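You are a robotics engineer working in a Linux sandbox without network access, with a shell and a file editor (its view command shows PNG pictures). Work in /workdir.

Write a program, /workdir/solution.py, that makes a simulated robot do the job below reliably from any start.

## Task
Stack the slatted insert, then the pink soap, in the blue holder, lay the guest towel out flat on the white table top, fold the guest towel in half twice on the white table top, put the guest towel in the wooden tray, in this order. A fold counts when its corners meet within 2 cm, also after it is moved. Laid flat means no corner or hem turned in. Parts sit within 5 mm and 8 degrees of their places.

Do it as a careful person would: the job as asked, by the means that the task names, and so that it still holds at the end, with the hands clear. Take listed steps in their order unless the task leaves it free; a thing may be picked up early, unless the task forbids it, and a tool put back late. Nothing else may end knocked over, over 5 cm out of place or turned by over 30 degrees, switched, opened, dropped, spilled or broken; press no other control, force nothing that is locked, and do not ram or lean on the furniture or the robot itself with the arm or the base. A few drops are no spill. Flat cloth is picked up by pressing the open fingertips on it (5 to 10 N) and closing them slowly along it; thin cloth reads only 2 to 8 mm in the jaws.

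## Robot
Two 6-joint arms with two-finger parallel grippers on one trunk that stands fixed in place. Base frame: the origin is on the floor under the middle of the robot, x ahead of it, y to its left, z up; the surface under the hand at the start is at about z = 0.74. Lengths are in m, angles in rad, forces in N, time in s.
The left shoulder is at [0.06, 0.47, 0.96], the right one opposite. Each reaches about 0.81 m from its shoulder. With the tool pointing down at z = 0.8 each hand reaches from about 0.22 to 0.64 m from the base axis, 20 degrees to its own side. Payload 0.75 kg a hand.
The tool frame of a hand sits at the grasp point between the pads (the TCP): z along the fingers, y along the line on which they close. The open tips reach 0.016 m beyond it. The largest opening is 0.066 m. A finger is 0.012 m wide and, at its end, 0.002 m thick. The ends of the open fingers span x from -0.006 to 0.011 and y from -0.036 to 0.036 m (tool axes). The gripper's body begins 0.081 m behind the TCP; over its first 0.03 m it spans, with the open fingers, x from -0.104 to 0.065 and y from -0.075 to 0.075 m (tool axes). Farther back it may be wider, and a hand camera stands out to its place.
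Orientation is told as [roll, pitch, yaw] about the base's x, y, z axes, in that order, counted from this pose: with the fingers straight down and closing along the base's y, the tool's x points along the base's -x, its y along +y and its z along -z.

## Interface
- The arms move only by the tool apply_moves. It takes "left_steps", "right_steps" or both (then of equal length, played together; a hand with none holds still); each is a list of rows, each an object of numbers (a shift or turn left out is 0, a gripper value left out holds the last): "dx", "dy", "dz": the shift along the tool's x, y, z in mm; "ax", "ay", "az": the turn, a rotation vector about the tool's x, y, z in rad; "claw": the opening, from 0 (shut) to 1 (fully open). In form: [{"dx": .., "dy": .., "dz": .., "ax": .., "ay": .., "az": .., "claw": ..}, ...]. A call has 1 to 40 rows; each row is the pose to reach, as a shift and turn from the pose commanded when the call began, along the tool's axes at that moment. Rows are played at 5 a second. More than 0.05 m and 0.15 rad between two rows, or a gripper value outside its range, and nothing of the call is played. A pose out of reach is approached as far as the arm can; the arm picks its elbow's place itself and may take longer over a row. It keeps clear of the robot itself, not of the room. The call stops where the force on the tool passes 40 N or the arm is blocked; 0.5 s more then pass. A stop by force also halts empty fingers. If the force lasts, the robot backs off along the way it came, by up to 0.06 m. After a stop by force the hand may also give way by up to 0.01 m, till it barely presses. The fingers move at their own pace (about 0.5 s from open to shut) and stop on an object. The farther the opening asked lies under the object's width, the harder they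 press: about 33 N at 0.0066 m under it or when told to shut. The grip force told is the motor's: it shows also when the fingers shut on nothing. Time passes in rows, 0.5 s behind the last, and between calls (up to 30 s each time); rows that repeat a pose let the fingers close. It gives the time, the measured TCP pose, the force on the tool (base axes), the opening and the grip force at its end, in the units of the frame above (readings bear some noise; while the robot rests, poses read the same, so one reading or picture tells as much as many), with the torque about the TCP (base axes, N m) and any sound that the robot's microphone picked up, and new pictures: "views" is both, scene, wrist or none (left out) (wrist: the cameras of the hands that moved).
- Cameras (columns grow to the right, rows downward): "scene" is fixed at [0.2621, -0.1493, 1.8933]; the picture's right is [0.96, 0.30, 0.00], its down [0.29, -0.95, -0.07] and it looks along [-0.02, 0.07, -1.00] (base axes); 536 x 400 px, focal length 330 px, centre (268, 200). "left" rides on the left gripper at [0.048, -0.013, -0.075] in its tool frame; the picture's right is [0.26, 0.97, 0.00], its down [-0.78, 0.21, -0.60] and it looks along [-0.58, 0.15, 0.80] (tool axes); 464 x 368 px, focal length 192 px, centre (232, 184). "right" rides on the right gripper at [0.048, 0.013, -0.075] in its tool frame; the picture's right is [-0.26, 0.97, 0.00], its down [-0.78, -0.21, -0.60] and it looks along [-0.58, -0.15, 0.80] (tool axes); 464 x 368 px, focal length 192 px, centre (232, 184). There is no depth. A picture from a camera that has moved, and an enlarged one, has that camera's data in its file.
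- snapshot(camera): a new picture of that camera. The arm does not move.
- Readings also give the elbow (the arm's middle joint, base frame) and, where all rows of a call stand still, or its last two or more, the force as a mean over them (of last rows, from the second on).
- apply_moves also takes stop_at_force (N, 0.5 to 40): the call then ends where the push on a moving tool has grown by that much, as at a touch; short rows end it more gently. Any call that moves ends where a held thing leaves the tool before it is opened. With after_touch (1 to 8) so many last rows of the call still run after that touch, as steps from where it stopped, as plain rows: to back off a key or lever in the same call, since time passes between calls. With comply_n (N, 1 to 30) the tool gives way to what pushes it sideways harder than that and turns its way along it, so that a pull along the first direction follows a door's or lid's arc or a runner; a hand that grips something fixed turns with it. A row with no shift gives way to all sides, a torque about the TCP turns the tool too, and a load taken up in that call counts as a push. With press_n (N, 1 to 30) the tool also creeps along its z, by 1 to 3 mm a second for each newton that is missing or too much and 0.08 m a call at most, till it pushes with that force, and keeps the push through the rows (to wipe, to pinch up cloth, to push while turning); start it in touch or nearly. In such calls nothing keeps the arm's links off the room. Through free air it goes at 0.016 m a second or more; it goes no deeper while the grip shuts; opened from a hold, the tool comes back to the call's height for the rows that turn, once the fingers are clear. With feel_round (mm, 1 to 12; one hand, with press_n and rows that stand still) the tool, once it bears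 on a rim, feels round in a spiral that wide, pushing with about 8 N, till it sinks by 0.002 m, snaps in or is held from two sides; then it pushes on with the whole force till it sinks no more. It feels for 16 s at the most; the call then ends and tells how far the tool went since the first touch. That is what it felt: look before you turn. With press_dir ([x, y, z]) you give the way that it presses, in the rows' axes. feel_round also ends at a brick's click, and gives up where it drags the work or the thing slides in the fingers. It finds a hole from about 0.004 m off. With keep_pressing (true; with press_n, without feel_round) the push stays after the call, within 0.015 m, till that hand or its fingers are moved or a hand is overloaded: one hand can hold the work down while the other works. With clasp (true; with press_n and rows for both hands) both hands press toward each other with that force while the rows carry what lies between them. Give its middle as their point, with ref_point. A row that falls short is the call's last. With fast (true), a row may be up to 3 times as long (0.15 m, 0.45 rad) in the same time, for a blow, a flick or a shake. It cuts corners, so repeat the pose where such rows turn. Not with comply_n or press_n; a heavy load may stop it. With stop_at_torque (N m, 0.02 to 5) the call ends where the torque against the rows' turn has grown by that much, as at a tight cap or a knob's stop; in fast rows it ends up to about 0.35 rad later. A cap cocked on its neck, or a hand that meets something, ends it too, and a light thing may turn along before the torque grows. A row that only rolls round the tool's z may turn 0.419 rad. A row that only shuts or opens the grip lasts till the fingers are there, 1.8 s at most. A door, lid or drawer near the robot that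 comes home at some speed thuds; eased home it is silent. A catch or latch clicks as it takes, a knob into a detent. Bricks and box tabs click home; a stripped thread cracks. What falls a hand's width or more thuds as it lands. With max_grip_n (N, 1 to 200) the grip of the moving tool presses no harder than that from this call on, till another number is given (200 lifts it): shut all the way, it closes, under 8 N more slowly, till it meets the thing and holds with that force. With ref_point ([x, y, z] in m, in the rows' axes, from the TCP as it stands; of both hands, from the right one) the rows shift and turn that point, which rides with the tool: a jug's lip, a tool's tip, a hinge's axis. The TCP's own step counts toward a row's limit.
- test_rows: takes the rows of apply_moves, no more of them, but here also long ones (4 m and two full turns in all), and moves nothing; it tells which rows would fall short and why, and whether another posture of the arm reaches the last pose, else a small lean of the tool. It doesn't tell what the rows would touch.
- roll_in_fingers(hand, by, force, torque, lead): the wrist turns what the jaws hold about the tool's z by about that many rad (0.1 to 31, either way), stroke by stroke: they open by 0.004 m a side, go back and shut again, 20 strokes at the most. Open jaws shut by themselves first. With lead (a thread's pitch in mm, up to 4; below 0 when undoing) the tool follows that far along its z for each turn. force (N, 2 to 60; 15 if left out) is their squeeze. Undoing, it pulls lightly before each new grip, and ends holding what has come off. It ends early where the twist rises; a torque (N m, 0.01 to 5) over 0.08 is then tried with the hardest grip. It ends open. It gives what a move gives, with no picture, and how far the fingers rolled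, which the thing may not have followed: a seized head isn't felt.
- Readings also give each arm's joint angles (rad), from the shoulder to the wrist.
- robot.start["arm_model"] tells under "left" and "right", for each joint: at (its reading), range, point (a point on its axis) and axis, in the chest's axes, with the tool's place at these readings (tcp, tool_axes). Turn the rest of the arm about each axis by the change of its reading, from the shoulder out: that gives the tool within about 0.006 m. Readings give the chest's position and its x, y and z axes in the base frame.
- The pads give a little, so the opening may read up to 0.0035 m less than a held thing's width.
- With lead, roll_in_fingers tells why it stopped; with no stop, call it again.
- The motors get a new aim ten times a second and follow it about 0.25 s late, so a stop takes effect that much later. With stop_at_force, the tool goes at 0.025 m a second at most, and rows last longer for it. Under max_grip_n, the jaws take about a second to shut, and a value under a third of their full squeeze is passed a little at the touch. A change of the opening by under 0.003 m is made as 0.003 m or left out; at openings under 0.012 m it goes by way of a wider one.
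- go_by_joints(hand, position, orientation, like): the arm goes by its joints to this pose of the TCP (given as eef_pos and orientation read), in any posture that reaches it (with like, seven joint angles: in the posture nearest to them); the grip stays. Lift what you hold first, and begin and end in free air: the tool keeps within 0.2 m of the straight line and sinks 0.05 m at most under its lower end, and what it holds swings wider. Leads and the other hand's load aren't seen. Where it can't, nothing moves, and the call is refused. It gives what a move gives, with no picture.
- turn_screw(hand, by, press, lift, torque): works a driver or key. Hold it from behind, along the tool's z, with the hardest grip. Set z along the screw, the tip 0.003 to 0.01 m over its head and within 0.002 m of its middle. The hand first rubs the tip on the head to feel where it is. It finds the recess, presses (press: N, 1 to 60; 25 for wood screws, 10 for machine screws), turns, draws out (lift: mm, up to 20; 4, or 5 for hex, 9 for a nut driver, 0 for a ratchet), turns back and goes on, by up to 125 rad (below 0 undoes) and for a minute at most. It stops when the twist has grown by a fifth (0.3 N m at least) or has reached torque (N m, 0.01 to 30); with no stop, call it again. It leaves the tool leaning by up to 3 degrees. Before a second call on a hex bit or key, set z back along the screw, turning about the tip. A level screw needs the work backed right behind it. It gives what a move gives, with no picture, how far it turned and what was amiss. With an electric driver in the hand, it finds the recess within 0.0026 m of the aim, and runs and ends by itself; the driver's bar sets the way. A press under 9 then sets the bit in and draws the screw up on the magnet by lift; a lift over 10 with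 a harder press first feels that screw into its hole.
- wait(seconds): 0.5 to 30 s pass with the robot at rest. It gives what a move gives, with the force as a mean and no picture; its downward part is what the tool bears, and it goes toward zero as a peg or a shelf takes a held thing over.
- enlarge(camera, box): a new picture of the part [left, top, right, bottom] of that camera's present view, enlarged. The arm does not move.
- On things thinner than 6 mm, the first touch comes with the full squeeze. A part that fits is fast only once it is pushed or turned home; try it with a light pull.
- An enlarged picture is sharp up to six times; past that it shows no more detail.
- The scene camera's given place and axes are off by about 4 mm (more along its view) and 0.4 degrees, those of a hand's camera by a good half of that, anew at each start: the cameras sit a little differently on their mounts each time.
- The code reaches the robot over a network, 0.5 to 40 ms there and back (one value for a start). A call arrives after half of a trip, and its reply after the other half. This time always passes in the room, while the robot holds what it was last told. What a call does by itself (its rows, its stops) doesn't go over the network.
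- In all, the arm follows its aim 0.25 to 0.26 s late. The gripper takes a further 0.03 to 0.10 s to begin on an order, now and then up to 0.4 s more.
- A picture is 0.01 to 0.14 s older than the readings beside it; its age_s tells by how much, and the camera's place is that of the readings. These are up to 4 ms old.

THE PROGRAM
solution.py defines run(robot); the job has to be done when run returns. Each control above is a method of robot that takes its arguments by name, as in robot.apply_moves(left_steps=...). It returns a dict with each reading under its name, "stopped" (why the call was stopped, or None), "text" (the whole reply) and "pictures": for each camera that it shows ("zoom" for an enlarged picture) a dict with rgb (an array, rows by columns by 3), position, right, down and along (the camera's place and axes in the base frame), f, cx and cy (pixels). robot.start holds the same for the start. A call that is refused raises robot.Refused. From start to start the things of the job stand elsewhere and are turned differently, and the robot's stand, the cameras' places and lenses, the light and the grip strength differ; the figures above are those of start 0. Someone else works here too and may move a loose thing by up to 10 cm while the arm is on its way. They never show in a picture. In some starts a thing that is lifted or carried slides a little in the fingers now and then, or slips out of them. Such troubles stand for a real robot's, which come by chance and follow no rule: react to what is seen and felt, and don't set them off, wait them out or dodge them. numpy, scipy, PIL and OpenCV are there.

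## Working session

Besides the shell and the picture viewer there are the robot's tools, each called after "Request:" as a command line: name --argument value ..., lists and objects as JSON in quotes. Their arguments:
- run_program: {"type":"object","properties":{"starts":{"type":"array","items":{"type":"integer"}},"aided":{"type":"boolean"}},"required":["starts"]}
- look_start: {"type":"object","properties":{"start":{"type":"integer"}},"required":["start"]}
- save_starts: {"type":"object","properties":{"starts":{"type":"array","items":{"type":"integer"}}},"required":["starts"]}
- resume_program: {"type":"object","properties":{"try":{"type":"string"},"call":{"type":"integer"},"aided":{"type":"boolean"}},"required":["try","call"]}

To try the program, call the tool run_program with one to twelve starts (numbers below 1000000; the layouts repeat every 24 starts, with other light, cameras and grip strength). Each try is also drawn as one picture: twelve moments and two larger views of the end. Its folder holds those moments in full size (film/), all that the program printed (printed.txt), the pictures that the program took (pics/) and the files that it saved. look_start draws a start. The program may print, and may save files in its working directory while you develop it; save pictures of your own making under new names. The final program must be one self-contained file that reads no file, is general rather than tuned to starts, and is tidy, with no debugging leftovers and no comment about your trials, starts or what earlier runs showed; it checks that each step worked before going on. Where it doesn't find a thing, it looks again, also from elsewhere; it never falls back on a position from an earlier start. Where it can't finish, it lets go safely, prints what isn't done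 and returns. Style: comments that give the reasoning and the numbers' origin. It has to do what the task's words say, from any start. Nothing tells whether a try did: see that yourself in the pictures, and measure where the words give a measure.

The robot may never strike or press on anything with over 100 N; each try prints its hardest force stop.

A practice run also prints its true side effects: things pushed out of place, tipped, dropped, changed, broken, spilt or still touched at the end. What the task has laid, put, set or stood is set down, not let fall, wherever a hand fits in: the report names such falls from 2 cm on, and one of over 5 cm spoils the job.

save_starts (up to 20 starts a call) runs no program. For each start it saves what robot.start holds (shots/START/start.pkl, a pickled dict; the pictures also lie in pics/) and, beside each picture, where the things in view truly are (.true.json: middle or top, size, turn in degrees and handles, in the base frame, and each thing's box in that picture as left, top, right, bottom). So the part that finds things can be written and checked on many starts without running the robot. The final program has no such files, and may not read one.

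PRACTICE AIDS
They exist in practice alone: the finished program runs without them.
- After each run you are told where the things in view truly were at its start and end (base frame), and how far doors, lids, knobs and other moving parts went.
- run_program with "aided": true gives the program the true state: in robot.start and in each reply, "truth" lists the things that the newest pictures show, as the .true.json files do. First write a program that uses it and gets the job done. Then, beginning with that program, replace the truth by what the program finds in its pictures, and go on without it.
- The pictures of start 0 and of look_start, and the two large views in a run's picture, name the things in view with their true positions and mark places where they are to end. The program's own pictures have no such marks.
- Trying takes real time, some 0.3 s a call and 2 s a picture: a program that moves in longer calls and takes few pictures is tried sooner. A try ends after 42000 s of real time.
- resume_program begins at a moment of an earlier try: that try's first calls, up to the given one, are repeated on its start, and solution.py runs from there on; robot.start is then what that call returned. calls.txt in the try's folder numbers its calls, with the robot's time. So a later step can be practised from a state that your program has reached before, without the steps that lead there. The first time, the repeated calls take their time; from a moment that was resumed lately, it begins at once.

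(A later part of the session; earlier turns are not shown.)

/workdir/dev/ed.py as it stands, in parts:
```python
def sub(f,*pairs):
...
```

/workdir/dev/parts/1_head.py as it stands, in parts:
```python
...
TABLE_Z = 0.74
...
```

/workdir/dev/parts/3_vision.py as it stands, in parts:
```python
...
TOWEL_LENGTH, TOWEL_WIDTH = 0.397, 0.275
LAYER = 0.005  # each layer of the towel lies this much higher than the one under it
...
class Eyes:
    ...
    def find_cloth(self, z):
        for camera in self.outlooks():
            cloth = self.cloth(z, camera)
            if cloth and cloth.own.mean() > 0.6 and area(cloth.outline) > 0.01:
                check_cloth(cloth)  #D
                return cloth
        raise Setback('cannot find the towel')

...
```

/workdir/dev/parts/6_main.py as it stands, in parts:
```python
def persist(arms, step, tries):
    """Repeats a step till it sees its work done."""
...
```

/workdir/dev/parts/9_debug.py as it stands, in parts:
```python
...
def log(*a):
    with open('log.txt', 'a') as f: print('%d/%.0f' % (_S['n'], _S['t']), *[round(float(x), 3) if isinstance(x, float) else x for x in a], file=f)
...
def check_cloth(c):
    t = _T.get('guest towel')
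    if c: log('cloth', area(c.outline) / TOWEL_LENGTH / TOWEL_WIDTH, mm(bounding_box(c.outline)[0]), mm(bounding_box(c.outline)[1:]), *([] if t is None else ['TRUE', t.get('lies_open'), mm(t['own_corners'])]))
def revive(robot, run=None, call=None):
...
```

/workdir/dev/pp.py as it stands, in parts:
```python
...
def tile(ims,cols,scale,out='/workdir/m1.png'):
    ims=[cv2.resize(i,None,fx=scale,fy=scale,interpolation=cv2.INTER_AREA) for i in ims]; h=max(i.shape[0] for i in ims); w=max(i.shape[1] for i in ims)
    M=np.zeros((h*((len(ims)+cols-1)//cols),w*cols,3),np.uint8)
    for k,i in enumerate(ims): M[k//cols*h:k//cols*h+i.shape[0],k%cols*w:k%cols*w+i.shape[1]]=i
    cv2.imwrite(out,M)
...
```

```bash
cd /workdir && cat dev/parts/5_towel.py dev/parts/6_main.py
```

```text
# ------------------------------------------------------------------ the towel

Tip = namedtuple('Tip', 'xy inward angle')
HALF_SPAN = 0.185  # of the hands on a long side: taut enough to hang flat, and too slack to draw a ridge in the hem
CORNER_DEPTH = 0.015  # a pinch nearer to the corner loses it, a deeper one leaves a kink


def tips(cloth):
    """The corners of an outline that are sharper than 115 degrees, judged over 25 mm to either side."""
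    outline = cloth.outline
    back, ahead = np.roll(outline, 12, 0) - outline, np.roll(outline, -12, 0) - outline
    angles = np.arctan2(cross(ahead, back), np.sum(ahead * back, 1)) % (2 * np.pi)
    sharpest = np.min([np.roll(angles, k) for k in range(-12, 13)], 0)
    return [Tip(outline[k], heading(ahead[k]) + angles[k] / 2, angles[k])
            for k in np.flatnonzero((angles == sharpest) & (angles < 2.0))]


def hem_contrast(cloth, a, b):
    """How clearly an edge shows along the middle of the way from a to about b, where it shows least."""
    share, normal = np.linspace(0.3, 0.7, 30)[:, None], across(heading(b - a))
    bows, skews = (g.reshape(-1, 1, 1) for g in np.meshgrid(np.linspace(-0.012, 0.012, 9), np.linspace(-0.03, 0.03, 21)))
    lines = a + share * (b - a) + (4 * share * (1 - share) * bows + share * skews) * normal
    light = [cloth.view.sample(cloth.view.light, lines + normal * side, cloth.z) for side in (-0.003, 0, 0.003)]
    return np.nan_to_num(np.ptp(np.reshape(light, (3, -1, 6, 5)).mean(3), axis=0)).min(1).max()


def lies_flat(cloth):
    """Whether the outline is the whole rectangle: full in area, with no side short and no corner missing."""
    corners = quadrangle(cloth.outline)
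    sides = np.linalg.norm(np.roll(corners, -1, 0) - corners, axis=1)
    missing = cKDTree(cloth.outline).query(corners)[0]
    log('  sides', mm(sides), mm(missing))  #D
    return (area(cloth.outline) > 0.96 * TOWEL_LENGTH * TOWEL_WIDTH and missing.max() < 0.010 and
            np.all(sides > np.tile([TOWEL_LENGTH, TOWEL_WIDTH], 2) - 0.012))


def lies_folded(cloth, folds):
    """Whether the outline has the size of so many clean folds. Corners that miss each other add
    half of the miss to the size across the crease, and all of it to the size along the crease."""
    _, length, width = bounding_box(cloth.outline)
    least, most = {1: ((0.385, 0.125), (0.416, 0.150)), 2: ((0.180, 0.125), (0.210, 0.158))}[folds]
    return least[0] < length < most[0] and least[1] < width < most[1] and area(cloth.outline) > 0.85 * length * width


def shovel_pose(xy, z, way):
    """Wide open and leaning by 0.85 rad, one finger over the other, with the lower fingertip at that place."""
    lean, half = 0.85, OPEN / 2 + 0.002
    return pose(xy + along(way) * half * np.cos(lean), z + half * np.sin(lean), way - np.pi / 2, along(way) * lean)


class Towel:
    """Spreads, folds and stows the towel. It is worked with its long sides along y, where both hands reach it."""

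    def __init__(self, arms, eyes):
        self.arms, self.eyes = arms, eyes
        self.tray = eyes.find(['tray'], ['tray'])['tray']
        self.middle = max(shell('tray', self.tray, 0)[:, 1].max() + TOWEL_LENGTH / 2 + 0.03, 0.0)
        self.near = max(0.255, eyes.near_edge + 0.012)  # nearer than that, the grippers would meet the robot's platform
        self.stack = None  # where the holder stands
        self.last_held = None
        self.folds = 0
        log('zone', self.middle, self.near, eyes.left_edge)  #D

    def needs(self, holder, slack=0.0):
        """Whether a holder at that spot would be in the way of the fingers round the flat towel, or of the towel drawn to the left."""
        x, y, _ = shell('holder', holder, 0).min(0) + slack
        return x < (self.near + 0.33 if y < self.middle + 0.26 else 0.52)

    def sight_tray(self):
        """Ties the right hand to the map by the tray, from two sides, as cloth is too vague for a first tie."""
        self.tray = self.eyes.find(['tray'], ['tray'])['tray']
        near_end = self.tray[:2] - along(wrap(self.tray[2], np.pi)) * 0.09
        for yaw in (0.0, 1.6):
            self.eyes.hover(RIGHT, pose(near_end, 0, yaw), 'tray', self.tray, height=0.13)
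        return True

    def pinching_pose(self, hand, tip):
        """Front towards the cloth, closing across the corner; None if that can't be done. Both fingertips must stay on the
        table, so for more reach the hand may only lean forward, turning away from its shoulder where that is not enough."""
        xy = tip.xy + along(tip.inward) * CORNER_DEPTH
        out = azimuth(hand, xy)
        if xy[0] < 0.24 or dist(xy, self.stack) < 0.09:
            return None
        for twist in np.linspace(np.clip(wrap(tip.inward - out), -2.7, 2.7), 0, 20):
            for lean in np.arange(0, 0.7, 0.05):
                p = pose(xy, TABLE_Z, out + twist, along(out + twist) * lean)
                if reachable(hand, shifted(p, *-self.arms.bias[hand][6:])):
                    return p if abs(wrap(p[3] - tip.inward)) < 0.8 else None
        return None

    def approach(self, cloth, poses, gap):
        arms = self.arms
        arms.move({h: [at_height(p, max(min(arms.aim[h][2], 0.90), 0.83)), shifted(p, *-p[4:] * 0.05, 0.06)]
                   for h, p in poses.items()}, gap=gap)
        for h, p in poses.items():
            self.eyes.tie_to_cloth(h, cloth, p)

    def pinch(self, cloth, poses, least=0.0015):
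        """Presses the open fingertips down with 6 N, closes them, and makes sure that they hold so much cloth."""
        arms = self.arms
        self.approach(cloth, poses, 0.059)
        arms.move({h: shifted(p, dz=0.03) for h, p in poses.items()}, step=0.015)
        arms.move({h: shifted(p, dz=0.007 + 0.011 * np.linalg.norm(p[4:])) for h, p in poses.items()}, step=0.005)
        arms.bear(poses, 6.0)
        log('  pinch', *[(h[0], mm(p), mm(arms.where(h) - p)[:3], arms.reply[h + '_contact_force'][2]) for h, p in poses.items()])  #D
        arms.jaws(poses, 0.0)
        arms.move({h: shifted(arms.aim[h], dz=0.02) for h in poses}, step=0.01)
        log('  gaps', mm([arms.gap(h) * 10 for h in poses]))  #D
        if any(arms.gap(h) < least for h in poses):
            raise Setback('the pinch did not take the cloth')

    def abreast(self, path, toe, half=HALF_SPAN):
        """Takes both hands side by side through some (x, z), their fronts turned inward by toe."""
        self.arms.move({h: [pose([x, self.middle + half * SIDE[h]], z, -toe * SIDE[h]) for x, z in path] for h in HANDS})

    def release(self, hands=HANDS):
        arms, hands = self.arms, sorted(self.arms.holding & set(hands))
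        self.last_held = np.mean([arms.aim[h][:2] for h in hands], 0)
        arms.move({h: at_height(arms.aim[h], min(arms.aim[h][2], 0.775)) for h in hands}, step=0.01)
        arms.jaws(hands, 0.04)
        arms.move({h: shifted(arms.aim[h], dz=0.04) for h in hands}, step=0.01)

    def join_in(self, hand, choose):
        """While one hand holds on, the other pinches the tip that choose finds in a new picture. False if there is none."""
        for _ in range(3):
            self.arms.park([hand])
            cloth = self.eyes.cloth(TABLE_Z + LAYER)
            check_cloth(cloth)  #D
            tip = cloth and choose(cloth)
            p = tip and self.pinching_pose(hand, tip)
            if p is None:
                break
            with suppress(Setback):
                self.pinch(cloth, {hand: p})
                return True
            self.arms.jaws([hand], OPEN)
        return False

    def take_diagonal(self, cloth):
        """Hangs the towel from a tip and draws it along the table. What trails last is a true corner, and if it lies
        a diagonal away (0.48, less the pinch and some slack), so is the held tip: then the right hand takes it too."""
        arms, middle = self.arms, cloth.outline.mean(0)
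        away_from = middle if self.last_held is None else self.last_held
        found = sorted(tips(cloth), key=lambda tip: -dist(tip.xy, away_from))
        choices = ((h, self.pinching_pose(h, tip)) for h in HANDS for tip in found + [Tip(middle, azimuth(h, middle), 0)])
        hand, p = next(((h, p) for h, p in choices if p is not None), (None, None))
        if hand is None:
            raise Setback('the towel is out of reach')
        self.last_held = p[:2]
        self.pinch(cloth, {hand: p})
        if hand == RIGHT:  # it can only bring the towel over to the left hand
            arms.move({RIGHT: [pose(p, 1.25, 1.2), pose([0.34, 0.0], 1.25, 1.2), pose([0.36, 0.16], 0.79, 1.2)]})
            return False
        path = [(0.34, 0.10, 1.25), (0.32, -0.11, 1.25), (0.32, -0.11, 1.22), (0.35, 0.12, 1.06), (0.39, 0.44, 0.80)]
        arms.move({LEFT: [pose((p[:2] + middle) / 2, 1.05, (p[3] - np.pi / 2) / 2)] + [pose(q, q[2], -np.pi / 2) for q in path]})

        def tail(drawn):
            tip = min(tips(drawn), key=lambda t: t.xy[1], default=None)
            log('  span', tip and (mm(dist(tip.xy, arms.aim[LEFT])), mm(tip.xy), mm(tip.angle)))  #D
            return tip if tip and dist(tip.xy, arms.aim[LEFT]) > 0.44 else None

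        return self.join_in(RIGHT, tail)

    def top_peak(self, cloth, hands):
        """Of the two corners that show when the diagonal is laid out, the one on the upper flap, and the hand nearer to it.
        Its long hem shows all the way to the other hand; lifting the lower flap instead would drape the upper one over it."""
        best = 0.065, None, None  # the weave alone gives up to 0.055
        for hand in hands:
            partner = self.arms.aim[OTHER[hand]][:2]
            for tip in tips(cloth):
                if abs(dist(tip.xy, partner) - TOWEL_LENGTH + 0.02) < 0.025 and abs(tip.xy[0] - partner[0]) > 0.13:
                    contrast = hem_contrast(cloth, tip.xy, partner)
                    log('  peak', hand, mm(tip.xy), mm(dist(tip.xy, partner)), mm(tip.angle), contrast, self.pinching_pose(hand, tip) is not None)  #D
                    if contrast > best[0] and tip.angle < 1.9:
                        best = contrast, hand, tip
        return best[1:]

    def take_long_side(self):
        """Goes from a hold on the diagonal to one on a long side. The lays start with a nearly level stretch
        that brushes the hanging corners back; laying the other way brings the other flap to the top."""
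        inward = [(0.45, 1.08), (0.56, 1.06), (0.56, 0.97), (0.51, 0.915), (0.39, 0.895), (0.265, 0.775)]
        outward = [(0.33, 1.08), (0.26, 1.06), (0.26, 0.97), (0.30, 0.915), (0.39, 0.90), (0.52, 0.775)]
        for path in (inward, outward) * 2:
            self.abreast([(x + self.near - 0.255, z) for x, z in path], np.pi / 2, half=0.222)
            cloth = self.eyes.cloth(TABLE_Z + LAYER)
            check_cloth(cloth)  #D
            hand, tip = self.top_peak(cloth, HANDS) if cloth else (None, None)
            if tip and self.pinching_pose(hand, tip) is not None:
                self.release([hand])
                return self.join_in(hand, lambda laid: self.top_peak(laid, [hand])[1])
        return False

    def lay_out(self, inward):
        """Hangs the towel from the long side that the hands hold, and draws it onto the table behind them."""
        path = [(0.18, 0.95), (0.29, 1.04), (0.29, 1.04), (0.29, 0.99), (0.16, 0.94), (0.02, 0.77), (0.01, 0.752)]
        if inward:
            self.abreast([(self.near + x, z) for x, z in path], np.pi / 4)
        else:
            self.abreast([(self.near + 0.28 - x, z) for x, z in path], 3 * np.pi / 4)

    def side_to_lay_from(self, cloth):
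        """For a towel that is nearly open: pinching poses for a long side with two clean corners, and whether it is the near
        one. What was just held is the likelier to be curled, so the other is preferred, unless its hem is tucked under."""
        choices, middle = [], cloth.outline.mean(0)
        full_width = bounding_box(cloth.outline)[2] > TOWEL_WIDTH - 0.008
        for a, b in combinations(sorted(tips(cloth), key=lambda tip: -tip.xy[1]), 2):
            centre = (a.xy + b.xy) / 2
            if abs(dist(a.xy, b.xy) - TOWEL_LENGTH + 0.008) < 0.018 and dist(centre, middle) > 0.08 and a.xy[1] - b.xy[1] > 0.25:
                poses = {LEFT: self.pinching_pose(LEFT, a), RIGHT: self.pinching_pose(RIGHT, b)}
                log('  pair', mm(a.xy), mm(b.xy), mm(dist(a.xy, b.xy)), a.angle, b.angle, [p is not None for p in poses.values()])  #D
                if all(p is not None for p in poses.values()):
                    fresh = self.last_held is None or dist(centre, self.last_held) > 0.1
                    choices.append((fresh == full_width, poses, centre[0] < middle[0]))
        return max(choices, key=lambda choice: choice[0], default=(0, None, None))[1:]

    def spread(self, cloth):
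        poses, near = self.side_to_lay_from(cloth) if area(cloth.outline) > 0.72 * TOWEL_LENGTH * TOWEL_WIDTH else (None, None)
        if poses:
            self.pinch(cloth, poses)
            self.lay_out(inward=near)
        elif self.take_diagonal(cloth) and self.take_long_side():
            self.lay_out(inward=True)
        self.release()

    def far_corners(self, cloth):
        _, _, right, left = quadrangle(cloth.outline)
        back = heading(right - left) - np.pi / 2
        poses = {h: self.pinching_pose(h, Tip(xy, back + SIDE[h] * np.pi / 4, 0)) for h, xy in zip(HANDS, (left, right))}
        return poses if all(p is not None for p in poses.values()) else None

    def corner_ahead(self, hand):
        """The corner of the lower layer, which a hand's camera sees just beyond the corner that the hand holds."""
        view, aim = self.eyes.view(hand), self.arms.aim[hand]
        edge = np.vstack(view.contours('towel') + [np.zeros((0, 2))])
        seen = view.ground(edge, TABLE_Z + LAYER) - aim[:2]
        seen = seen[(seen[:, 0] > 0.005) & (np.linalg.norm(seen, axis=1) < 0.15)]
        if len(seen) < 20:
            raise Setback('the lower layer does not show')
        return aim[:2] + seen[np.argmax(seen @ [1, SIDE[hand]])]

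    def fold_lengthwise(self, cloth, poses):
        """Lifts the far side, lays the lower half down as it hangs, and doubles back over it. A side that is
        simply turned over rolls its hem and springs out by 4 cm; this way the hem stays flat."""
        arms, toe = self.arms, 1.9
        self.pinch(cloth, poses)
        self.abreast([(0.48, 0.82), (0.42, 1.03), (0.50, 1.03)], toe)
        arms.robot.wait(seconds=1)  # till it hangs still
        self.abreast([(0.50, 1.01), (0.38, 0.95), (0.335, 0.89), (0.345, 0.85), (0.38, 0.825), (0.41, 0.81)], toe)
        lower = {h: self.corner_ahead(h) for h in HANDS}
        log('  lower', mm(list(lower.values())), mm(corners()))  #D
        # The held corners stick out 10 mm. The second fold will draw the upper layer 7 mm to the left, so it is laid to the right.
        middle = (lower[LEFT][1] + lower[RIGHT][1]) / 2 - 0.007
        arms.move({h: [pose([lower[h][0] - 0.008, middle + HALF_SPAN * SIDE[h]], z, -toe * SIDE[h]) for z in (0.785, 0.756)]
                   for h in HANDS}, step=0.01)
        self.release()

    def fold_across(self, cloth):
        """Pinches both layers at the middle of the strip's left end, draws the strip to where the left hand
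        reaches its other end too, and turns it over like a page, the hand pitching along with the cloth."""
        arms = self.arms
        near_left, near_right, far_right, far_left = quadrangle(cloth.outline)
        left, right = (near_left + far_left) / 2, (near_right + far_right) / 2
        way = heading(right - left)

        def on_strip(end, ahead, z, pitch):  # 6 mm to the free side, which is the flatter one
            return pose(end + along(way) * ahead + across(way) * 0.006, z, way, along(way) * pitch)

        self.pinch(cloth, {LEFT: on_strip(left, 0.012, TABLE_Z + 0.006, 0.8)}, least=0.007)
        way, right = -np.pi / 2, np.array([0.39, 0.11])
        arms.move({LEFT: [on_strip(left, -0.03, 0.78, 0.7), on_strip(right, -0.34, 0.86, 0.4)]})
        drawn = self.eyes.cloth(cloth.z)
        check_cloth(drawn)  #D
        if drawn is None:
            raise Setback('the strip does not show')
        near_left, near_right, far_right, far_left = quadrangle(drawn.outline[drawn.outline[:, 1] < drawn.outline[:, 1].min() + 0.12])
        right, way = (near_right + far_right) / 2, heading(far_right - near_right) - np.pi / 2
        log('  end', mm(right), way, arms.gap(LEFT))  #D
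        # Let go 35 mm short, the pleat between the fingers springs open and the end lands on the other.
        arms.move({LEFT: [on_strip(right, *stage) for stage in
                          ((-0.30, 0.88, 0.3), (-0.20, 0.89, -0.2), (-0.12, 0.86, -0.5), (-0.035, 0.79, -0.65))]})
        arms.jaws([LEFT], OPEN)
        arms.move({LEFT: on_strip(right, 0.0, 0.84, -0.45)}, step=0.01)
        arms.move({LEFT: on_strip(right, -0.03, 0.92, 0.0)})

    def shove(self, hand, cloth, goal):
        """Slides and turns the folded towel under 3 N from the open fingertips; its layers cling together and keep their places."""
        arms, spot = self.arms, bounding_box(cloth.outline)[0]
        turn = wrap(goal[2] - self.open_end(spot))
        yaw = azimuth(hand, spot) - turn / 2
        self.approach(cloth, {hand: pose(spot, TABLE_Z + 0.02, yaw)}, OPEN)
        arms.move({hand: pose(spot, TABLE_Z + 0.028, yaw)}, step=0.006)
        arms.bear([hand], 3.0)
        arms.move({hand: pose(goal, arms.aim[hand][2], yaw + turn)}, step=0.008, force=3.0)
        self.facing = goal[2]
        arms.move({hand: shifted(arms.aim[hand], dz=0.05)}, step=0.015)

    def open_end(self, spot):
        """The heading from the second crease to the end where the four corners lie."""
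        return self.facing + wrap(spot[2] - self.facing, np.pi)

    def carry(self, cloth):
        """Clamps the creased long side, one finger under it, and draws the towel low over the tray's rim. Lifted clear
        it would sag and its layers slip; clamped 3 cm towards the open end, the lowest one does not lag behind."""
        arms, (spot, _, width) = self.arms, bounding_box(cloth.outline)
        end = self.open_end(spot)
        way = end + np.pi / 2
        crease = spot[:2] - along(way) * width / 2 + along(end) * 0.03
        outside = shovel_pose(crease - along(way) * 0.02, TABLE_Z + 0.005, way)
        arms.move({RIGHT: pose(outside, 0.92, outside[3], outside[4:] / 2)})
        self.approach(cloth, {RIGHT: outside}, OPEN)
        arms.move({RIGHT: outside}, step=0.006)
        arms.bear([RIGHT], 0.5)
        arms.move({RIGHT: shifted(arms.aim[RIGHT], *along(way) * 0.04)}, step=0.006)
        arms.jaws([RIGHT], 0.0)
        log('  clamp', arms.gap(RIGHT), mm(arms.where(RIGHT) - outside))  #D
        if arms.gap(RIGHT) < 0.006:
            arms.jaws([RIGHT], OPEN)
            arms.move({RIGHT: outside}, step=0.006)
            raise Setback('the jaws did not take all four layers')
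        self.tray = self.eyes.survey('scene', ['tray']).get('tray', self.tray)  # it may have been moved meanwhile
        axis = wrap(self.tray[2], np.pi)

        def over_tray(lengthwise, leftward, z, towards):
            xy = self.tray[:2] + along(axis) * lengthwise + across(axis) * leftward
            return pose(xy, z, towards - np.pi / 2, along(towards) * 0.85)

        square = axis + np.pi / 2
        arms.move({RIGHT: [at_height(arms.aim[RIGHT], 0.815), over_tray(0.0, 0.16, 0.815, way), over_tray(0.03, 0.04, 0.815, square)]}, step=0.015)
        arms.move({RIGHT: [over_tray(0.03, -0.02, 0.805, square), over_tray(0.03, -0.05, 0.778, square)]}, step=0.01)
        arms.jaws([RIGHT], 0.035)
        arms.move({RIGHT: [over_tray(0.03, -0.08, 0.80, square), over_tray(0.03, -0.10, 0.88, square)]}, step=0.015)

    def step(self):
        """Takes the next step that the towel's look calls for. True once it is seen to lie folded in the tray."""
        cloth = self.eyes.find_cloth(TABLE_Z + LAYER * (1 + self.folds))
        flat = lies_flat(cloth)
        if self.folds and not lies_folded(cloth, self.folds):
            self.folds = 0
        if self.folds == 2:
            return self.stow(cloth)
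        poses = flat and self.far_corners(cloth)
        if self.folds == 1:
            self.fold_across(cloth)
            self.folds, self.facing = 2, -np.pi / 2
        elif poses:
            self.fold_lengthwise(cloth, poses)
            self.folds = 1
        else:
            self.spread(cloth)
        return False

    def stow(self, cloth):
        self.tray = self.eyes.find(['tray'], ['tray'])['tray']
        spot, axis = bounding_box(cloth.outline)[0], wrap(self.tray[2], np.pi)
        extent = abs((cloth.outline - self.tray[:2]) @ np.array([along(axis), across(axis)]).T).max(0)
        log('  extent', mm(extent), mm(wrap(spot[2] - axis, np.pi)))  #D
        if np.all(extent < np.array(SHAPES['tray'][:2]) / 2 - 0.006):  # inside its 6 mm walls
            return True
        start = np.r_[0.42, max(0.05, self.middle - 0.08), np.clip(axis / 2 + 0.1, -0.1, 0.3)]
        if abs((spot - self.tray)[:2] @ across(axis)) < 0.09:
            self.shove(RIGHT, cloth, np.r_[self.tray[:2], axis])
        elif abs(wrap(self.open_end(spot) - start[2])) > 0.3 or spot[1] > start[1] + 0.03:
            self.shove(LEFT if spot[1] > 0 else RIGHT, cloth, start)
        else:
            self.carry(cloth)
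        return False
def persist(arms, step, tries):
    """Repeats a step till it sees its work done."""
    for _ in range(tries):
        try:
            if step():
                return True
        except (Setback, arms.robot.Refused) as setback:
            print('Setback:', setback)
            log('SETBACK', setback)  #D
            arms.let_go()
    return False


def run(robot):
    robot = spy(robot)  #D
    arms = Arms(robot)
    eyes = Eyes(arms)
    towel = Towel(arms, eyes)
    stack = Stack(arms, eyes, towel)
    _S.update(arms=arms, objs=[eyes, towel, stack])  #D
    if persist(arms, lambda: stack.seat('insert'), 8) and persist(arms, lambda: stack.seat('soap'), 8):
        report()
        persist(arms, towel.sight_tray, 2)
        print('towel', persist(arms, towel.step, 10))
        print('home', persist(arms, stack.bring_home, 3))
    report()
```

```bash
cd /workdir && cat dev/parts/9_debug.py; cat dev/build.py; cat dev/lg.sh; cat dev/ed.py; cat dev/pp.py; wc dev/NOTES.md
```

```text
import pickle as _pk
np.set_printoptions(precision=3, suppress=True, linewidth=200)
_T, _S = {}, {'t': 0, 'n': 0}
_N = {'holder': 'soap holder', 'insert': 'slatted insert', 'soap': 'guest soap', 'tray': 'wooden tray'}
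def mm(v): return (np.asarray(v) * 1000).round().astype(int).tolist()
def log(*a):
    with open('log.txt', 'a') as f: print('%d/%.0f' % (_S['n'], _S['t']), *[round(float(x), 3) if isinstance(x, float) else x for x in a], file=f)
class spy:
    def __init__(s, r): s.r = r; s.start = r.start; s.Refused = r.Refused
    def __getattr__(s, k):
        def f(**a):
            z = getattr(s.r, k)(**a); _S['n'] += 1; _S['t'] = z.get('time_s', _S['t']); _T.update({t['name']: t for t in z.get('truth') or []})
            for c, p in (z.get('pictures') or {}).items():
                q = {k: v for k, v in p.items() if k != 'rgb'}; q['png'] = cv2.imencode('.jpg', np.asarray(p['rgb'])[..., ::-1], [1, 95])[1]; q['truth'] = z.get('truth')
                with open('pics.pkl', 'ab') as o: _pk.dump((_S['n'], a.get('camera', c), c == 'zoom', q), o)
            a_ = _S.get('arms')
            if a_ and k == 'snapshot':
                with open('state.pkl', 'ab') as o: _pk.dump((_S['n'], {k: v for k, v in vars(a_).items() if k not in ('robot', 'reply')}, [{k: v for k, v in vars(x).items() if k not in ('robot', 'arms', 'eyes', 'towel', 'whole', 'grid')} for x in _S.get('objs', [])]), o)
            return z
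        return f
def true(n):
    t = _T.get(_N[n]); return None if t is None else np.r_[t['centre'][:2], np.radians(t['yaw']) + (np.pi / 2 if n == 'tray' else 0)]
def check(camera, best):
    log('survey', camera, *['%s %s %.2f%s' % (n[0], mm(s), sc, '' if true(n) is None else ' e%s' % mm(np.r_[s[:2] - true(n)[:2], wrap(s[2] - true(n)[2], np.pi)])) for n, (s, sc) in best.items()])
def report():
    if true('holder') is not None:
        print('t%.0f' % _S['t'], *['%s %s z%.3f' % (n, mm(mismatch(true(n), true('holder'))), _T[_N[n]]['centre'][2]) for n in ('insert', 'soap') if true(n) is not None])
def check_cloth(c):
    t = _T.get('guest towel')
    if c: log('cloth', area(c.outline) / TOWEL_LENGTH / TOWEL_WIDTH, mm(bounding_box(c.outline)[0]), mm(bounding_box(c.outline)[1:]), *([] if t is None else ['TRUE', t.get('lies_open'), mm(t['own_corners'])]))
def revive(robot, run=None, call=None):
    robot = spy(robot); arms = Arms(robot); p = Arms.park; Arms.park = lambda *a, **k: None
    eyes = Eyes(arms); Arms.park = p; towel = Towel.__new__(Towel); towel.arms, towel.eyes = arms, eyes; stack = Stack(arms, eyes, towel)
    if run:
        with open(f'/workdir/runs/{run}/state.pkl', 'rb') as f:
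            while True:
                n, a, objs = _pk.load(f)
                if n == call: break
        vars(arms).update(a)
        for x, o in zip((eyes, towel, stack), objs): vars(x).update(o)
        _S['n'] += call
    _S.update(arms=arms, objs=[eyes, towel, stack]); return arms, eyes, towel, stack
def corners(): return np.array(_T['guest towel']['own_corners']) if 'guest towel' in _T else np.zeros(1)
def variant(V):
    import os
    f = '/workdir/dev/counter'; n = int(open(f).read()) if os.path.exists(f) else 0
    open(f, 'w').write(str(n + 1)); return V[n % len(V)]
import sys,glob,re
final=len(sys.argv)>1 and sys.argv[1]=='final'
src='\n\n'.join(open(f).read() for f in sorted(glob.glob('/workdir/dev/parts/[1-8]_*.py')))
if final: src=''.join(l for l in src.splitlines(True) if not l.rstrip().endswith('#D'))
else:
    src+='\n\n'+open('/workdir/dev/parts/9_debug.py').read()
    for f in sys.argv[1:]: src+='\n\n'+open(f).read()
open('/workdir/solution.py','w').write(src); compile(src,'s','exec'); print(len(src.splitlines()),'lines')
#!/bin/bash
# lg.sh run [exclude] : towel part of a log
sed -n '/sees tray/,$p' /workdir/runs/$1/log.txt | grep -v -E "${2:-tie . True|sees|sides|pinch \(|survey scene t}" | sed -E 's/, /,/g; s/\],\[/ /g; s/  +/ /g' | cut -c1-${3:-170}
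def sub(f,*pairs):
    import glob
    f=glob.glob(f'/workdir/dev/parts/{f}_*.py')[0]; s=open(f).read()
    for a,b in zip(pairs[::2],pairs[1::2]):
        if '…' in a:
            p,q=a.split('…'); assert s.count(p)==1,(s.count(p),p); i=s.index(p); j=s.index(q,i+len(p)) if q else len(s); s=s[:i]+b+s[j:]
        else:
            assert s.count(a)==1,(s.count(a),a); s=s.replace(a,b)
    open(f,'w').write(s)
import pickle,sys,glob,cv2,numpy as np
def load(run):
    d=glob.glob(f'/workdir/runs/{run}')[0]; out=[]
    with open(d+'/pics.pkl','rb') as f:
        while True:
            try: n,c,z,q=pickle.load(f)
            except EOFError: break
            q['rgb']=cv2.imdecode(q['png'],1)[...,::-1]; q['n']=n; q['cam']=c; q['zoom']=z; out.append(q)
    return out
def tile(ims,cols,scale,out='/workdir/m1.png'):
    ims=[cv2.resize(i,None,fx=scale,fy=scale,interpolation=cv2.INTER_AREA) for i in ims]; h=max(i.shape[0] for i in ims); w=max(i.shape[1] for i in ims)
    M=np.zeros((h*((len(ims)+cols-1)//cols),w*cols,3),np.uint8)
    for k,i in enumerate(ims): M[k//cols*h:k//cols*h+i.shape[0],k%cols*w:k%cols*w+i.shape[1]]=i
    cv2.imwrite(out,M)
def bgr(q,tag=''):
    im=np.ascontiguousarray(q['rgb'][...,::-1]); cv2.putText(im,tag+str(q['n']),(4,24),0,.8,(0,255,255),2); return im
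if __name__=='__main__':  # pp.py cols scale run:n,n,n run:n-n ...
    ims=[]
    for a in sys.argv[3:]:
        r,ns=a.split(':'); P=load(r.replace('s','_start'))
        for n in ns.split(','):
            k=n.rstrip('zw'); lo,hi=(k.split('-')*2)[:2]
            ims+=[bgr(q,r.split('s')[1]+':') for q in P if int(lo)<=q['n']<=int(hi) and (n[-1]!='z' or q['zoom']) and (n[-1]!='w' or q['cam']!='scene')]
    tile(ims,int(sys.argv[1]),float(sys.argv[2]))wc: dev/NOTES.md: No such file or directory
```

```bash
cd /workdir; sed -n '1,/sees tray/p' runs/099_start6/log.txt | cut -c1-170; grep sides runs/099_start6/log.txt; nproc; free -g
```

```text
5/5 survey scene t [441, -388, 9] 1.00 e[8, -10, -9]
5/5 zone 0.0 0.255 0.51
9/5 survey scene h [536, 164, 1078] 0.89 e[10, -7, -4] i [635, 329, 681] 0.98 e[11, -7, 0] s [554, -63, 941] 0.95 e[9, -9, -2]
9/5 carry holder [0.536 0.164 1.078] [0.58  0.42  1.078]
11/10   sees holder [-11, 10, -18] 0.79
11/10   tie l True [11, -7, 2, 15, -2, -38] rest [0, 0] 77
17/18   gap 0.005 z 7 [-1.3, 1.2, 8.6]
24/28   down [-2, 2, 5, -2, 5, 4] 0.005 [-5.8, 0.3, 12.3]
31/37 survey scene h [576, 423, 1072] 0.86 e[10, -5, -10] i [635, 329, 680] 0.98 e[11, -7, 0] s [554, -63, 940] 0.95 e[9, -9, -2]
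31/37 slide insert left [ 0.635  0.329  0.757 -0.24   0.194 -0.047] [ 0.58   0.32   0.757 -0.24   0.194 -0.047]
33/43   sees insert [2, 0, 0] 0.96
33/43   tie l True [-2, 0, -1, 0, 0, 6] rest [0, 0] 97
44/55 survey scene h [576, 423, 1071] 0.81 e[10, -5, -11] i [583, 324, 676] 0.98 e[10, -6, -5] s [554, -63, 941] 0.95 e[9, -9, -1]
44/55 carry insert [0.583 0.324 0.676] [0.576 0.423 1.071]
46/61   sees insert [1, 0, -2] 1.0
46/61   tie l True [-1, 0, 0, 1, 1, 3] rest [0, 0] 100
55/70   gap 0.049 z 5 [-0.5, -0.3, 0.0]
58/73   sees holder [0, 0, 15] 0.66
58/73   tie l True [-1, 1, 0, -6, 7, 4] rest [0, 1] 65
61/76   held [3, 2, -6] 0.82
65/79   down [-2, 0, 7, 3, -2, 1] 0.049 [0.7, 0.4, 1.9]
71/88 survey scene h [580, 420, 1096] 0.83 e[10, -5, -4] i [577, 421, 1095] 0.89 e[10, -5, -4] s [554, -63, 941] 0.95 e[9, -9, -1]
71/88 carry insert [0.577 0.421 1.095] [0.58  0.42  1.096]
73/94   sees insert [1, 1, -6] 0.76
73/94   tie l True [-1, -1, 0, 4, 0, 0] rest [0, 0] 76
77/99   gap 0.049 z 12 [0.4, -0.5, 5.6]
80/102   sees holder [-4, 1, -4] 0.65
80/102   tie l True [4, -2, 0, 2, 4, 1] rest [0, 1] 65
86/107   held [2, 0, -7] 0.58
91/111   down [-3, -1, 2, 3, -3, 0] 0.049 [-5.8, 1.5, 8.5]
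97/120 survey scene h [576, 422, 1091] 0.84 e[10, -5, -9] i [573, 421, 1095] 0.84 e[10, -5, -4] s [554, -63, 941] 0.95 e[9, -9, -1]
97/120 carry insert [0.573 0.421 1.095] [0.576 0.422 1.091]
99/126   sees insert [4, -2, -3] 0.92
99/126   tie l True [-4, 2, -1, 2, -6, 2] rest [0, 0] 91
105/133   gap 0.049 z 11 [-3.3, 0.0, 2.2]
108/136   sees holder [-2, 1, 8] 0.63
108/136   tie l True [1, 0, 1, -3, 6, 1] rest [0, 1] 64
112/139   held [0, -4, -30] 0.56
115/142   down [0, 0, 2, -3, 6, -1] 0.049 [-2.3, -0.2, 5.0]
122/151 survey scene h [576, 422, 1092] 0.69 e[10, -5, -8] i [579, 428, -2056] 0.80 e[12, -2, -14] s [554, -63, 942] 0.95 e[9, -9, -1]
122/151 carry insert [0.579 0.428 1.085] [0.576 0.422 1.092]
124/157   sees insert [-1, -3, 0] 0.96
124/157   tie l True [1, 3, -1, -3, 2, 7] rest [0, 0] 95
133/166   gap 0.049 z 11 [5.8, -0.9, 0.2]
136/169   sees holder [1, 3, 0] 0.64
136/169   tie l True [-1, -2, 0, 0, 1, -4] rest [0, 1] 65
142/174   held [1, -1, -10] 0.67
146/177   down [-1, 0, 0, 3, 0, -2] 0.049 [0.2, -0.5, 4.7]
152/186 survey scene h [576, 422, 1093] 0.83 e[10, -5, -6] i [575, 422, 1101] 0.84 e[9, -5, 2] s [554, -63, 942] 0.95 e[9, -9, 0]
155/186 survey scene h [576, 422, 1093] 0.84 e[10, -5, -6] i [575, 422, 1097] 0.84 e[9, -5, -2] s [554, -63, 941] 0.95 e[9, -9, -1]
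155/186 slide soap right [ 0.554 -0.063  0.766  0.689  0.195  0.161] [0.44  0.08  0.766 0.689 0.266 0.289]
157/192   sees soap [-8, 13, -50] 0.98
157/192   tie r True [8, -10, -2, 47, 31, -40] rest [0, 0] 97
168/208 survey scene h [576, 422, 1094] 0.83 e[10, -5, -5] i [575, 422, 1102] 0.84 e[9, -5, 2] s [447, 72, 881] 0.95 e[9, -8, -9]
168/208 carry soap [0.447 0.072 0.881] [0.576 0.422 1.094]
170/213   sees soap [0, 1, -8] 0.88
170/213   tie l True [0, -1, 3, 2, -1, -2] rest [0, 1] 88
178/221   gap 0.044 z 3 [2.9, -4.3, 0.1]
181/230   sees holder [1, -1, 10] 0.42
181/230   tie l True [0, 1, -1, -6, -2, 4] rest [0, 1] 41
187/234   held [2, -2, -70] 0.42
192/238   down [0, 0, 4, 2, 5, -1] 0.044 [-2.9, -0.3, 8.2]
197/248 survey scene h [576, 422, 1096] 0.69 e[10, -5, -3] s [576, 421, 1102] 0.92 e[10, -5, 3]
199/248 survey scene t [441, -388, 9] 1.00 e[8, -10, -9]
201/252   sees tray [-3, 3, 14] 0.42
206/259   sides [221, 163, 264, 194] [31, 13, 23, 1]
254/351   sides [372, 271, 394, 280] [4, 3, 11, 12]
271/380   sides [397, 274, 377, 276] [9, 7, 3, 2]
289/407   sides [384, 274, 400, 278] [1, 1, 5, 4]
306/437   sides [397, 277, 382, 275] [6, 7, 2, 1]
324/465   sides [381, 274, 398, 278] [3, 2, 6, 6]
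341/494   sides [397, 277, 384, 274] [5, 6, 2, 2]
358/521   sides [381, 276, 398, 277] [3, 2, 6, 6]
375/551   sides [398, 273, 384, 278] [6, 6, 2, 0]
392/578   sides [385, 275, 399, 278] [3, 1, 4, 6]
2
               total        used        free      shared  buff/cache   available
Mem:               3           0           3           0           0           3
Swap:              0           0           0
```

```bash
cd /workdir && grep -E "cloth|pair" runs/099_start6/log.txt | sed -E 's/, /,/g; s/\],\[/ /g' | cut -c1-190; python3 dev/pp.py 4 0.6 099s6:254,271,289,324; cat shots/6/pics/*scene.true.json | head -c 2500
```

```text
206/259 cloth 0.334 [302,195,1412] [291,197] TRUE 0.34 [[284,311,743 249,185,743 359,44,743 371,322,743]]
219/291 cloth 0.365 [366,214,1513] [450,132] TRUE 0.38 [[356,-5,745 373,344,743 382,460,803 306,227,748]]
231/314 cloth 0.508 [365,18,-1539] [399,214] TRUE 0.58 [[259,-223,782 462,106,743 258,249,780 460,-66,743]]
237/320 cloth 0.535 [362,39,-1519] [437,218] TRUE 0.6 [[259,-222,781 462,106,743 238,258,751 457,-67,743]]
254/351 cloth 0.964 [368,12,1536] [398,286] TRUE 0.97 [[212,-168,751 224,210,745 495,215,743 477,-182,743]]
254/351   pair [504,205] [483,-191] 396 1.68 1.709 [True,True]
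254/351   pair [234,204] [219,-175] 380 1.604 1.399 [True,False]
271/380 cloth 0.972 [396,-2,-1528] [399,282] TRUE 0.98 [[266,-198,743 250,199,744 520,203,743 537,-180,743]]
271/380   pair [529,193] [545,-187] 380 1.53 1.56 [True,True]
271/380   pair [260,192] [275,-206] 399 1.632 1.601 [True,True]
289/407 cloth 0.989 [397,2,-1567] [400,283] TRUE 0.99 [[249,-184,743 247,200,743 523,210,743 525,-188,743]]
289/407   pair [532,201] [533,-195] 396 1.66 1.667 [True,True]
289/407   pair [257,192] [258,-194] 386 1.637 1.372 [True,True]
306/437 cloth 0.982 [390,0,-1550] [399,282] TRUE 0.98 [[252,-194,743 248,204,743 518,201,743 527,-184,743]]
306/437   pair [257,196] [260,-201] 397 1.605 1.636 [True,True]
306/437   pair [526,192] [534,-193] 385 1.585 1.531 [True,True]
324/465 cloth 0.985 [400,3,-1557] [401,283] TRUE 1.0 [[253,-186,743 247,200,743 522,212,743 527,-187,743]]
324/465   pair [531,203] [535,-196] 399 1.646 1.617 [True,True]
324/465   pair [257,192] [261,-194] 386 1.553 1.416 [True,True]
341/494 cloth 0.984 [391,0,-1552] [399,281] TRUE 0.98 [[252,-193,743 248,205,743 518,204,745 526,-184,743]]
341/494   pair [258,197] [260,-201] 398 1.624 1.607 [True,True]
341/494   pair [528,195] [533,-193] 387 1.465 1.579 [True,True]
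358/521 cloth 0.987 [401,3,-1560] [400,284] TRUE 0.99 [[253,-183,743 248,202,743 523,212,743 528,-187,743]]
358/521   pair [532,203] [536,-195] 398 1.646 1.639 [True,True]
358/521   pair [257,194] [261,-190] 384 1.51 1.492 [True,True]
375/551 cloth 0.986 [392,0,-1555] [400,282] TRUE 0.99 [[254,-193,743 248,205,743 521,203,743 527,-184,743]]
375/551   pair [258,197] [262,-201] 398 1.625 1.617 [True,True]
375/551   pair [529,193] [535,-191] 384 1.622 1.598 [True,True]
392/578 cloth 0.991 [401,-5,-1569] [401,283] TRUE 0.99 [[252,-191,743 250,197,743 526,203,743 526,-196,743]]
392/578   pair [535,194] [533,-204] 398 1.642 1.64 [True,True]
392/578   pair [259,189] [261,-198] 387 1.462 1.556 [True,True]
{"time_s": 0.0, "things": [{"name": "soap holder", "centre": [0.526, 0.171, 0.748], "size": [0.092, 0.066, 0.016], "yaw": 62.0, "tilt": 0, "foot_top_z": [0.74, 0.756], "box": [316, 111, 342, 143]}, {"name": "slatted insert", "centre": [0.624, 0.336, 0.748], "size": [0.074, 0.05, 0.017], "yaw": 39.0, "tilt": 0, "foot_top_z": [0.74, 0.757], "box": [333, 59, 359, 85]}, {"name": "guest soap", "centre": [0.545, -0.054, 0.753], "size": [0.07, 0.045, 0.026], "yaw": -126.0, "tilt": 0, "foot_top_z": [0.74, 0.766], "box": [345, 182, 366, 207]}, {"name": "guest towel", "centre": [0.297, 0.215, 0.758], "corners": [[0.371, 0.322, 0.743], [0.26, 0.348, 0.755], [0.262, 0.113, 0.745], [0.359, 0.044, 0.743]], "top_z": 0.8, "own_corners": [[0.284, 0.311, 0.743], [0.249, 0.185, 0.743], [0.359, 0.044, 0.743], [0.371, 0.322, 0.743]], "lies_open": 0.34, "box": [221, 93, 288, 178]}, {"name": "white table top", "top": [0.52, -0.12, 0.74], "size": [1.28, 0.7], "yaw": -90.0}, {"name": "towel tray", "top": [0.433, -0.378, 0.746], "size": [0.178, 0.313], "yaw": -89.0}, {"name": "wooden tray", "centre": [0.433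, -0.378, 0.751], "size": [0.19, 0.325, 0.022], "yaw": -89.0, "tilt": 0, "foot_top_z": [0.74, 0.762], "box": [285, 266, 413, 361]}]}
```

View /workdir/m1.png

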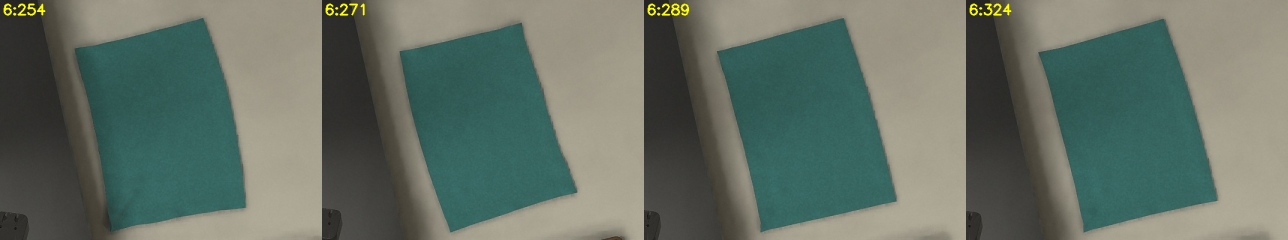

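```bash
cd /workdir && cd dev && python3 - <<'E'
from ed import sub
sub(5,"np.all(sides > np.tile([TOWEL_LENGTH, TOWEL_WIDTH], 2) - 0.012))","np.all(sides > np.tile([TOWEL_LENGTH - 0.018, TOWEL_WIDTH - 0.008], 2)))",
"        self.folds = 0\n        log('zone'","        self.folds = 0\n        self.facing = 0.0  # about where the open end of the twice folded towel points\n        log('zone'")
E
cat > go.sh <<'E'
#!/bin/bash
# go.sh run call [tries] : build a program that goes on with the towel from a snapshot call
cat > /workdir/dev/x_go.py <<F
def run(robot):
    arms, eyes, towel, stack = revive(robot, '$1', $2)
    ${4:-pass}
    print('towel', persist(arms, towel.step, ${3:-8}))
    check_cloth(eyes.find_cloth(TABLE_Z + LAYER * (1 + towel.folds)))
F
cd /workdir; python3 dev/build.py dev/x_go.py
E
chmod +x go.sh; ./go.sh 099_start6 323 7
```

```text
1282 lines
```

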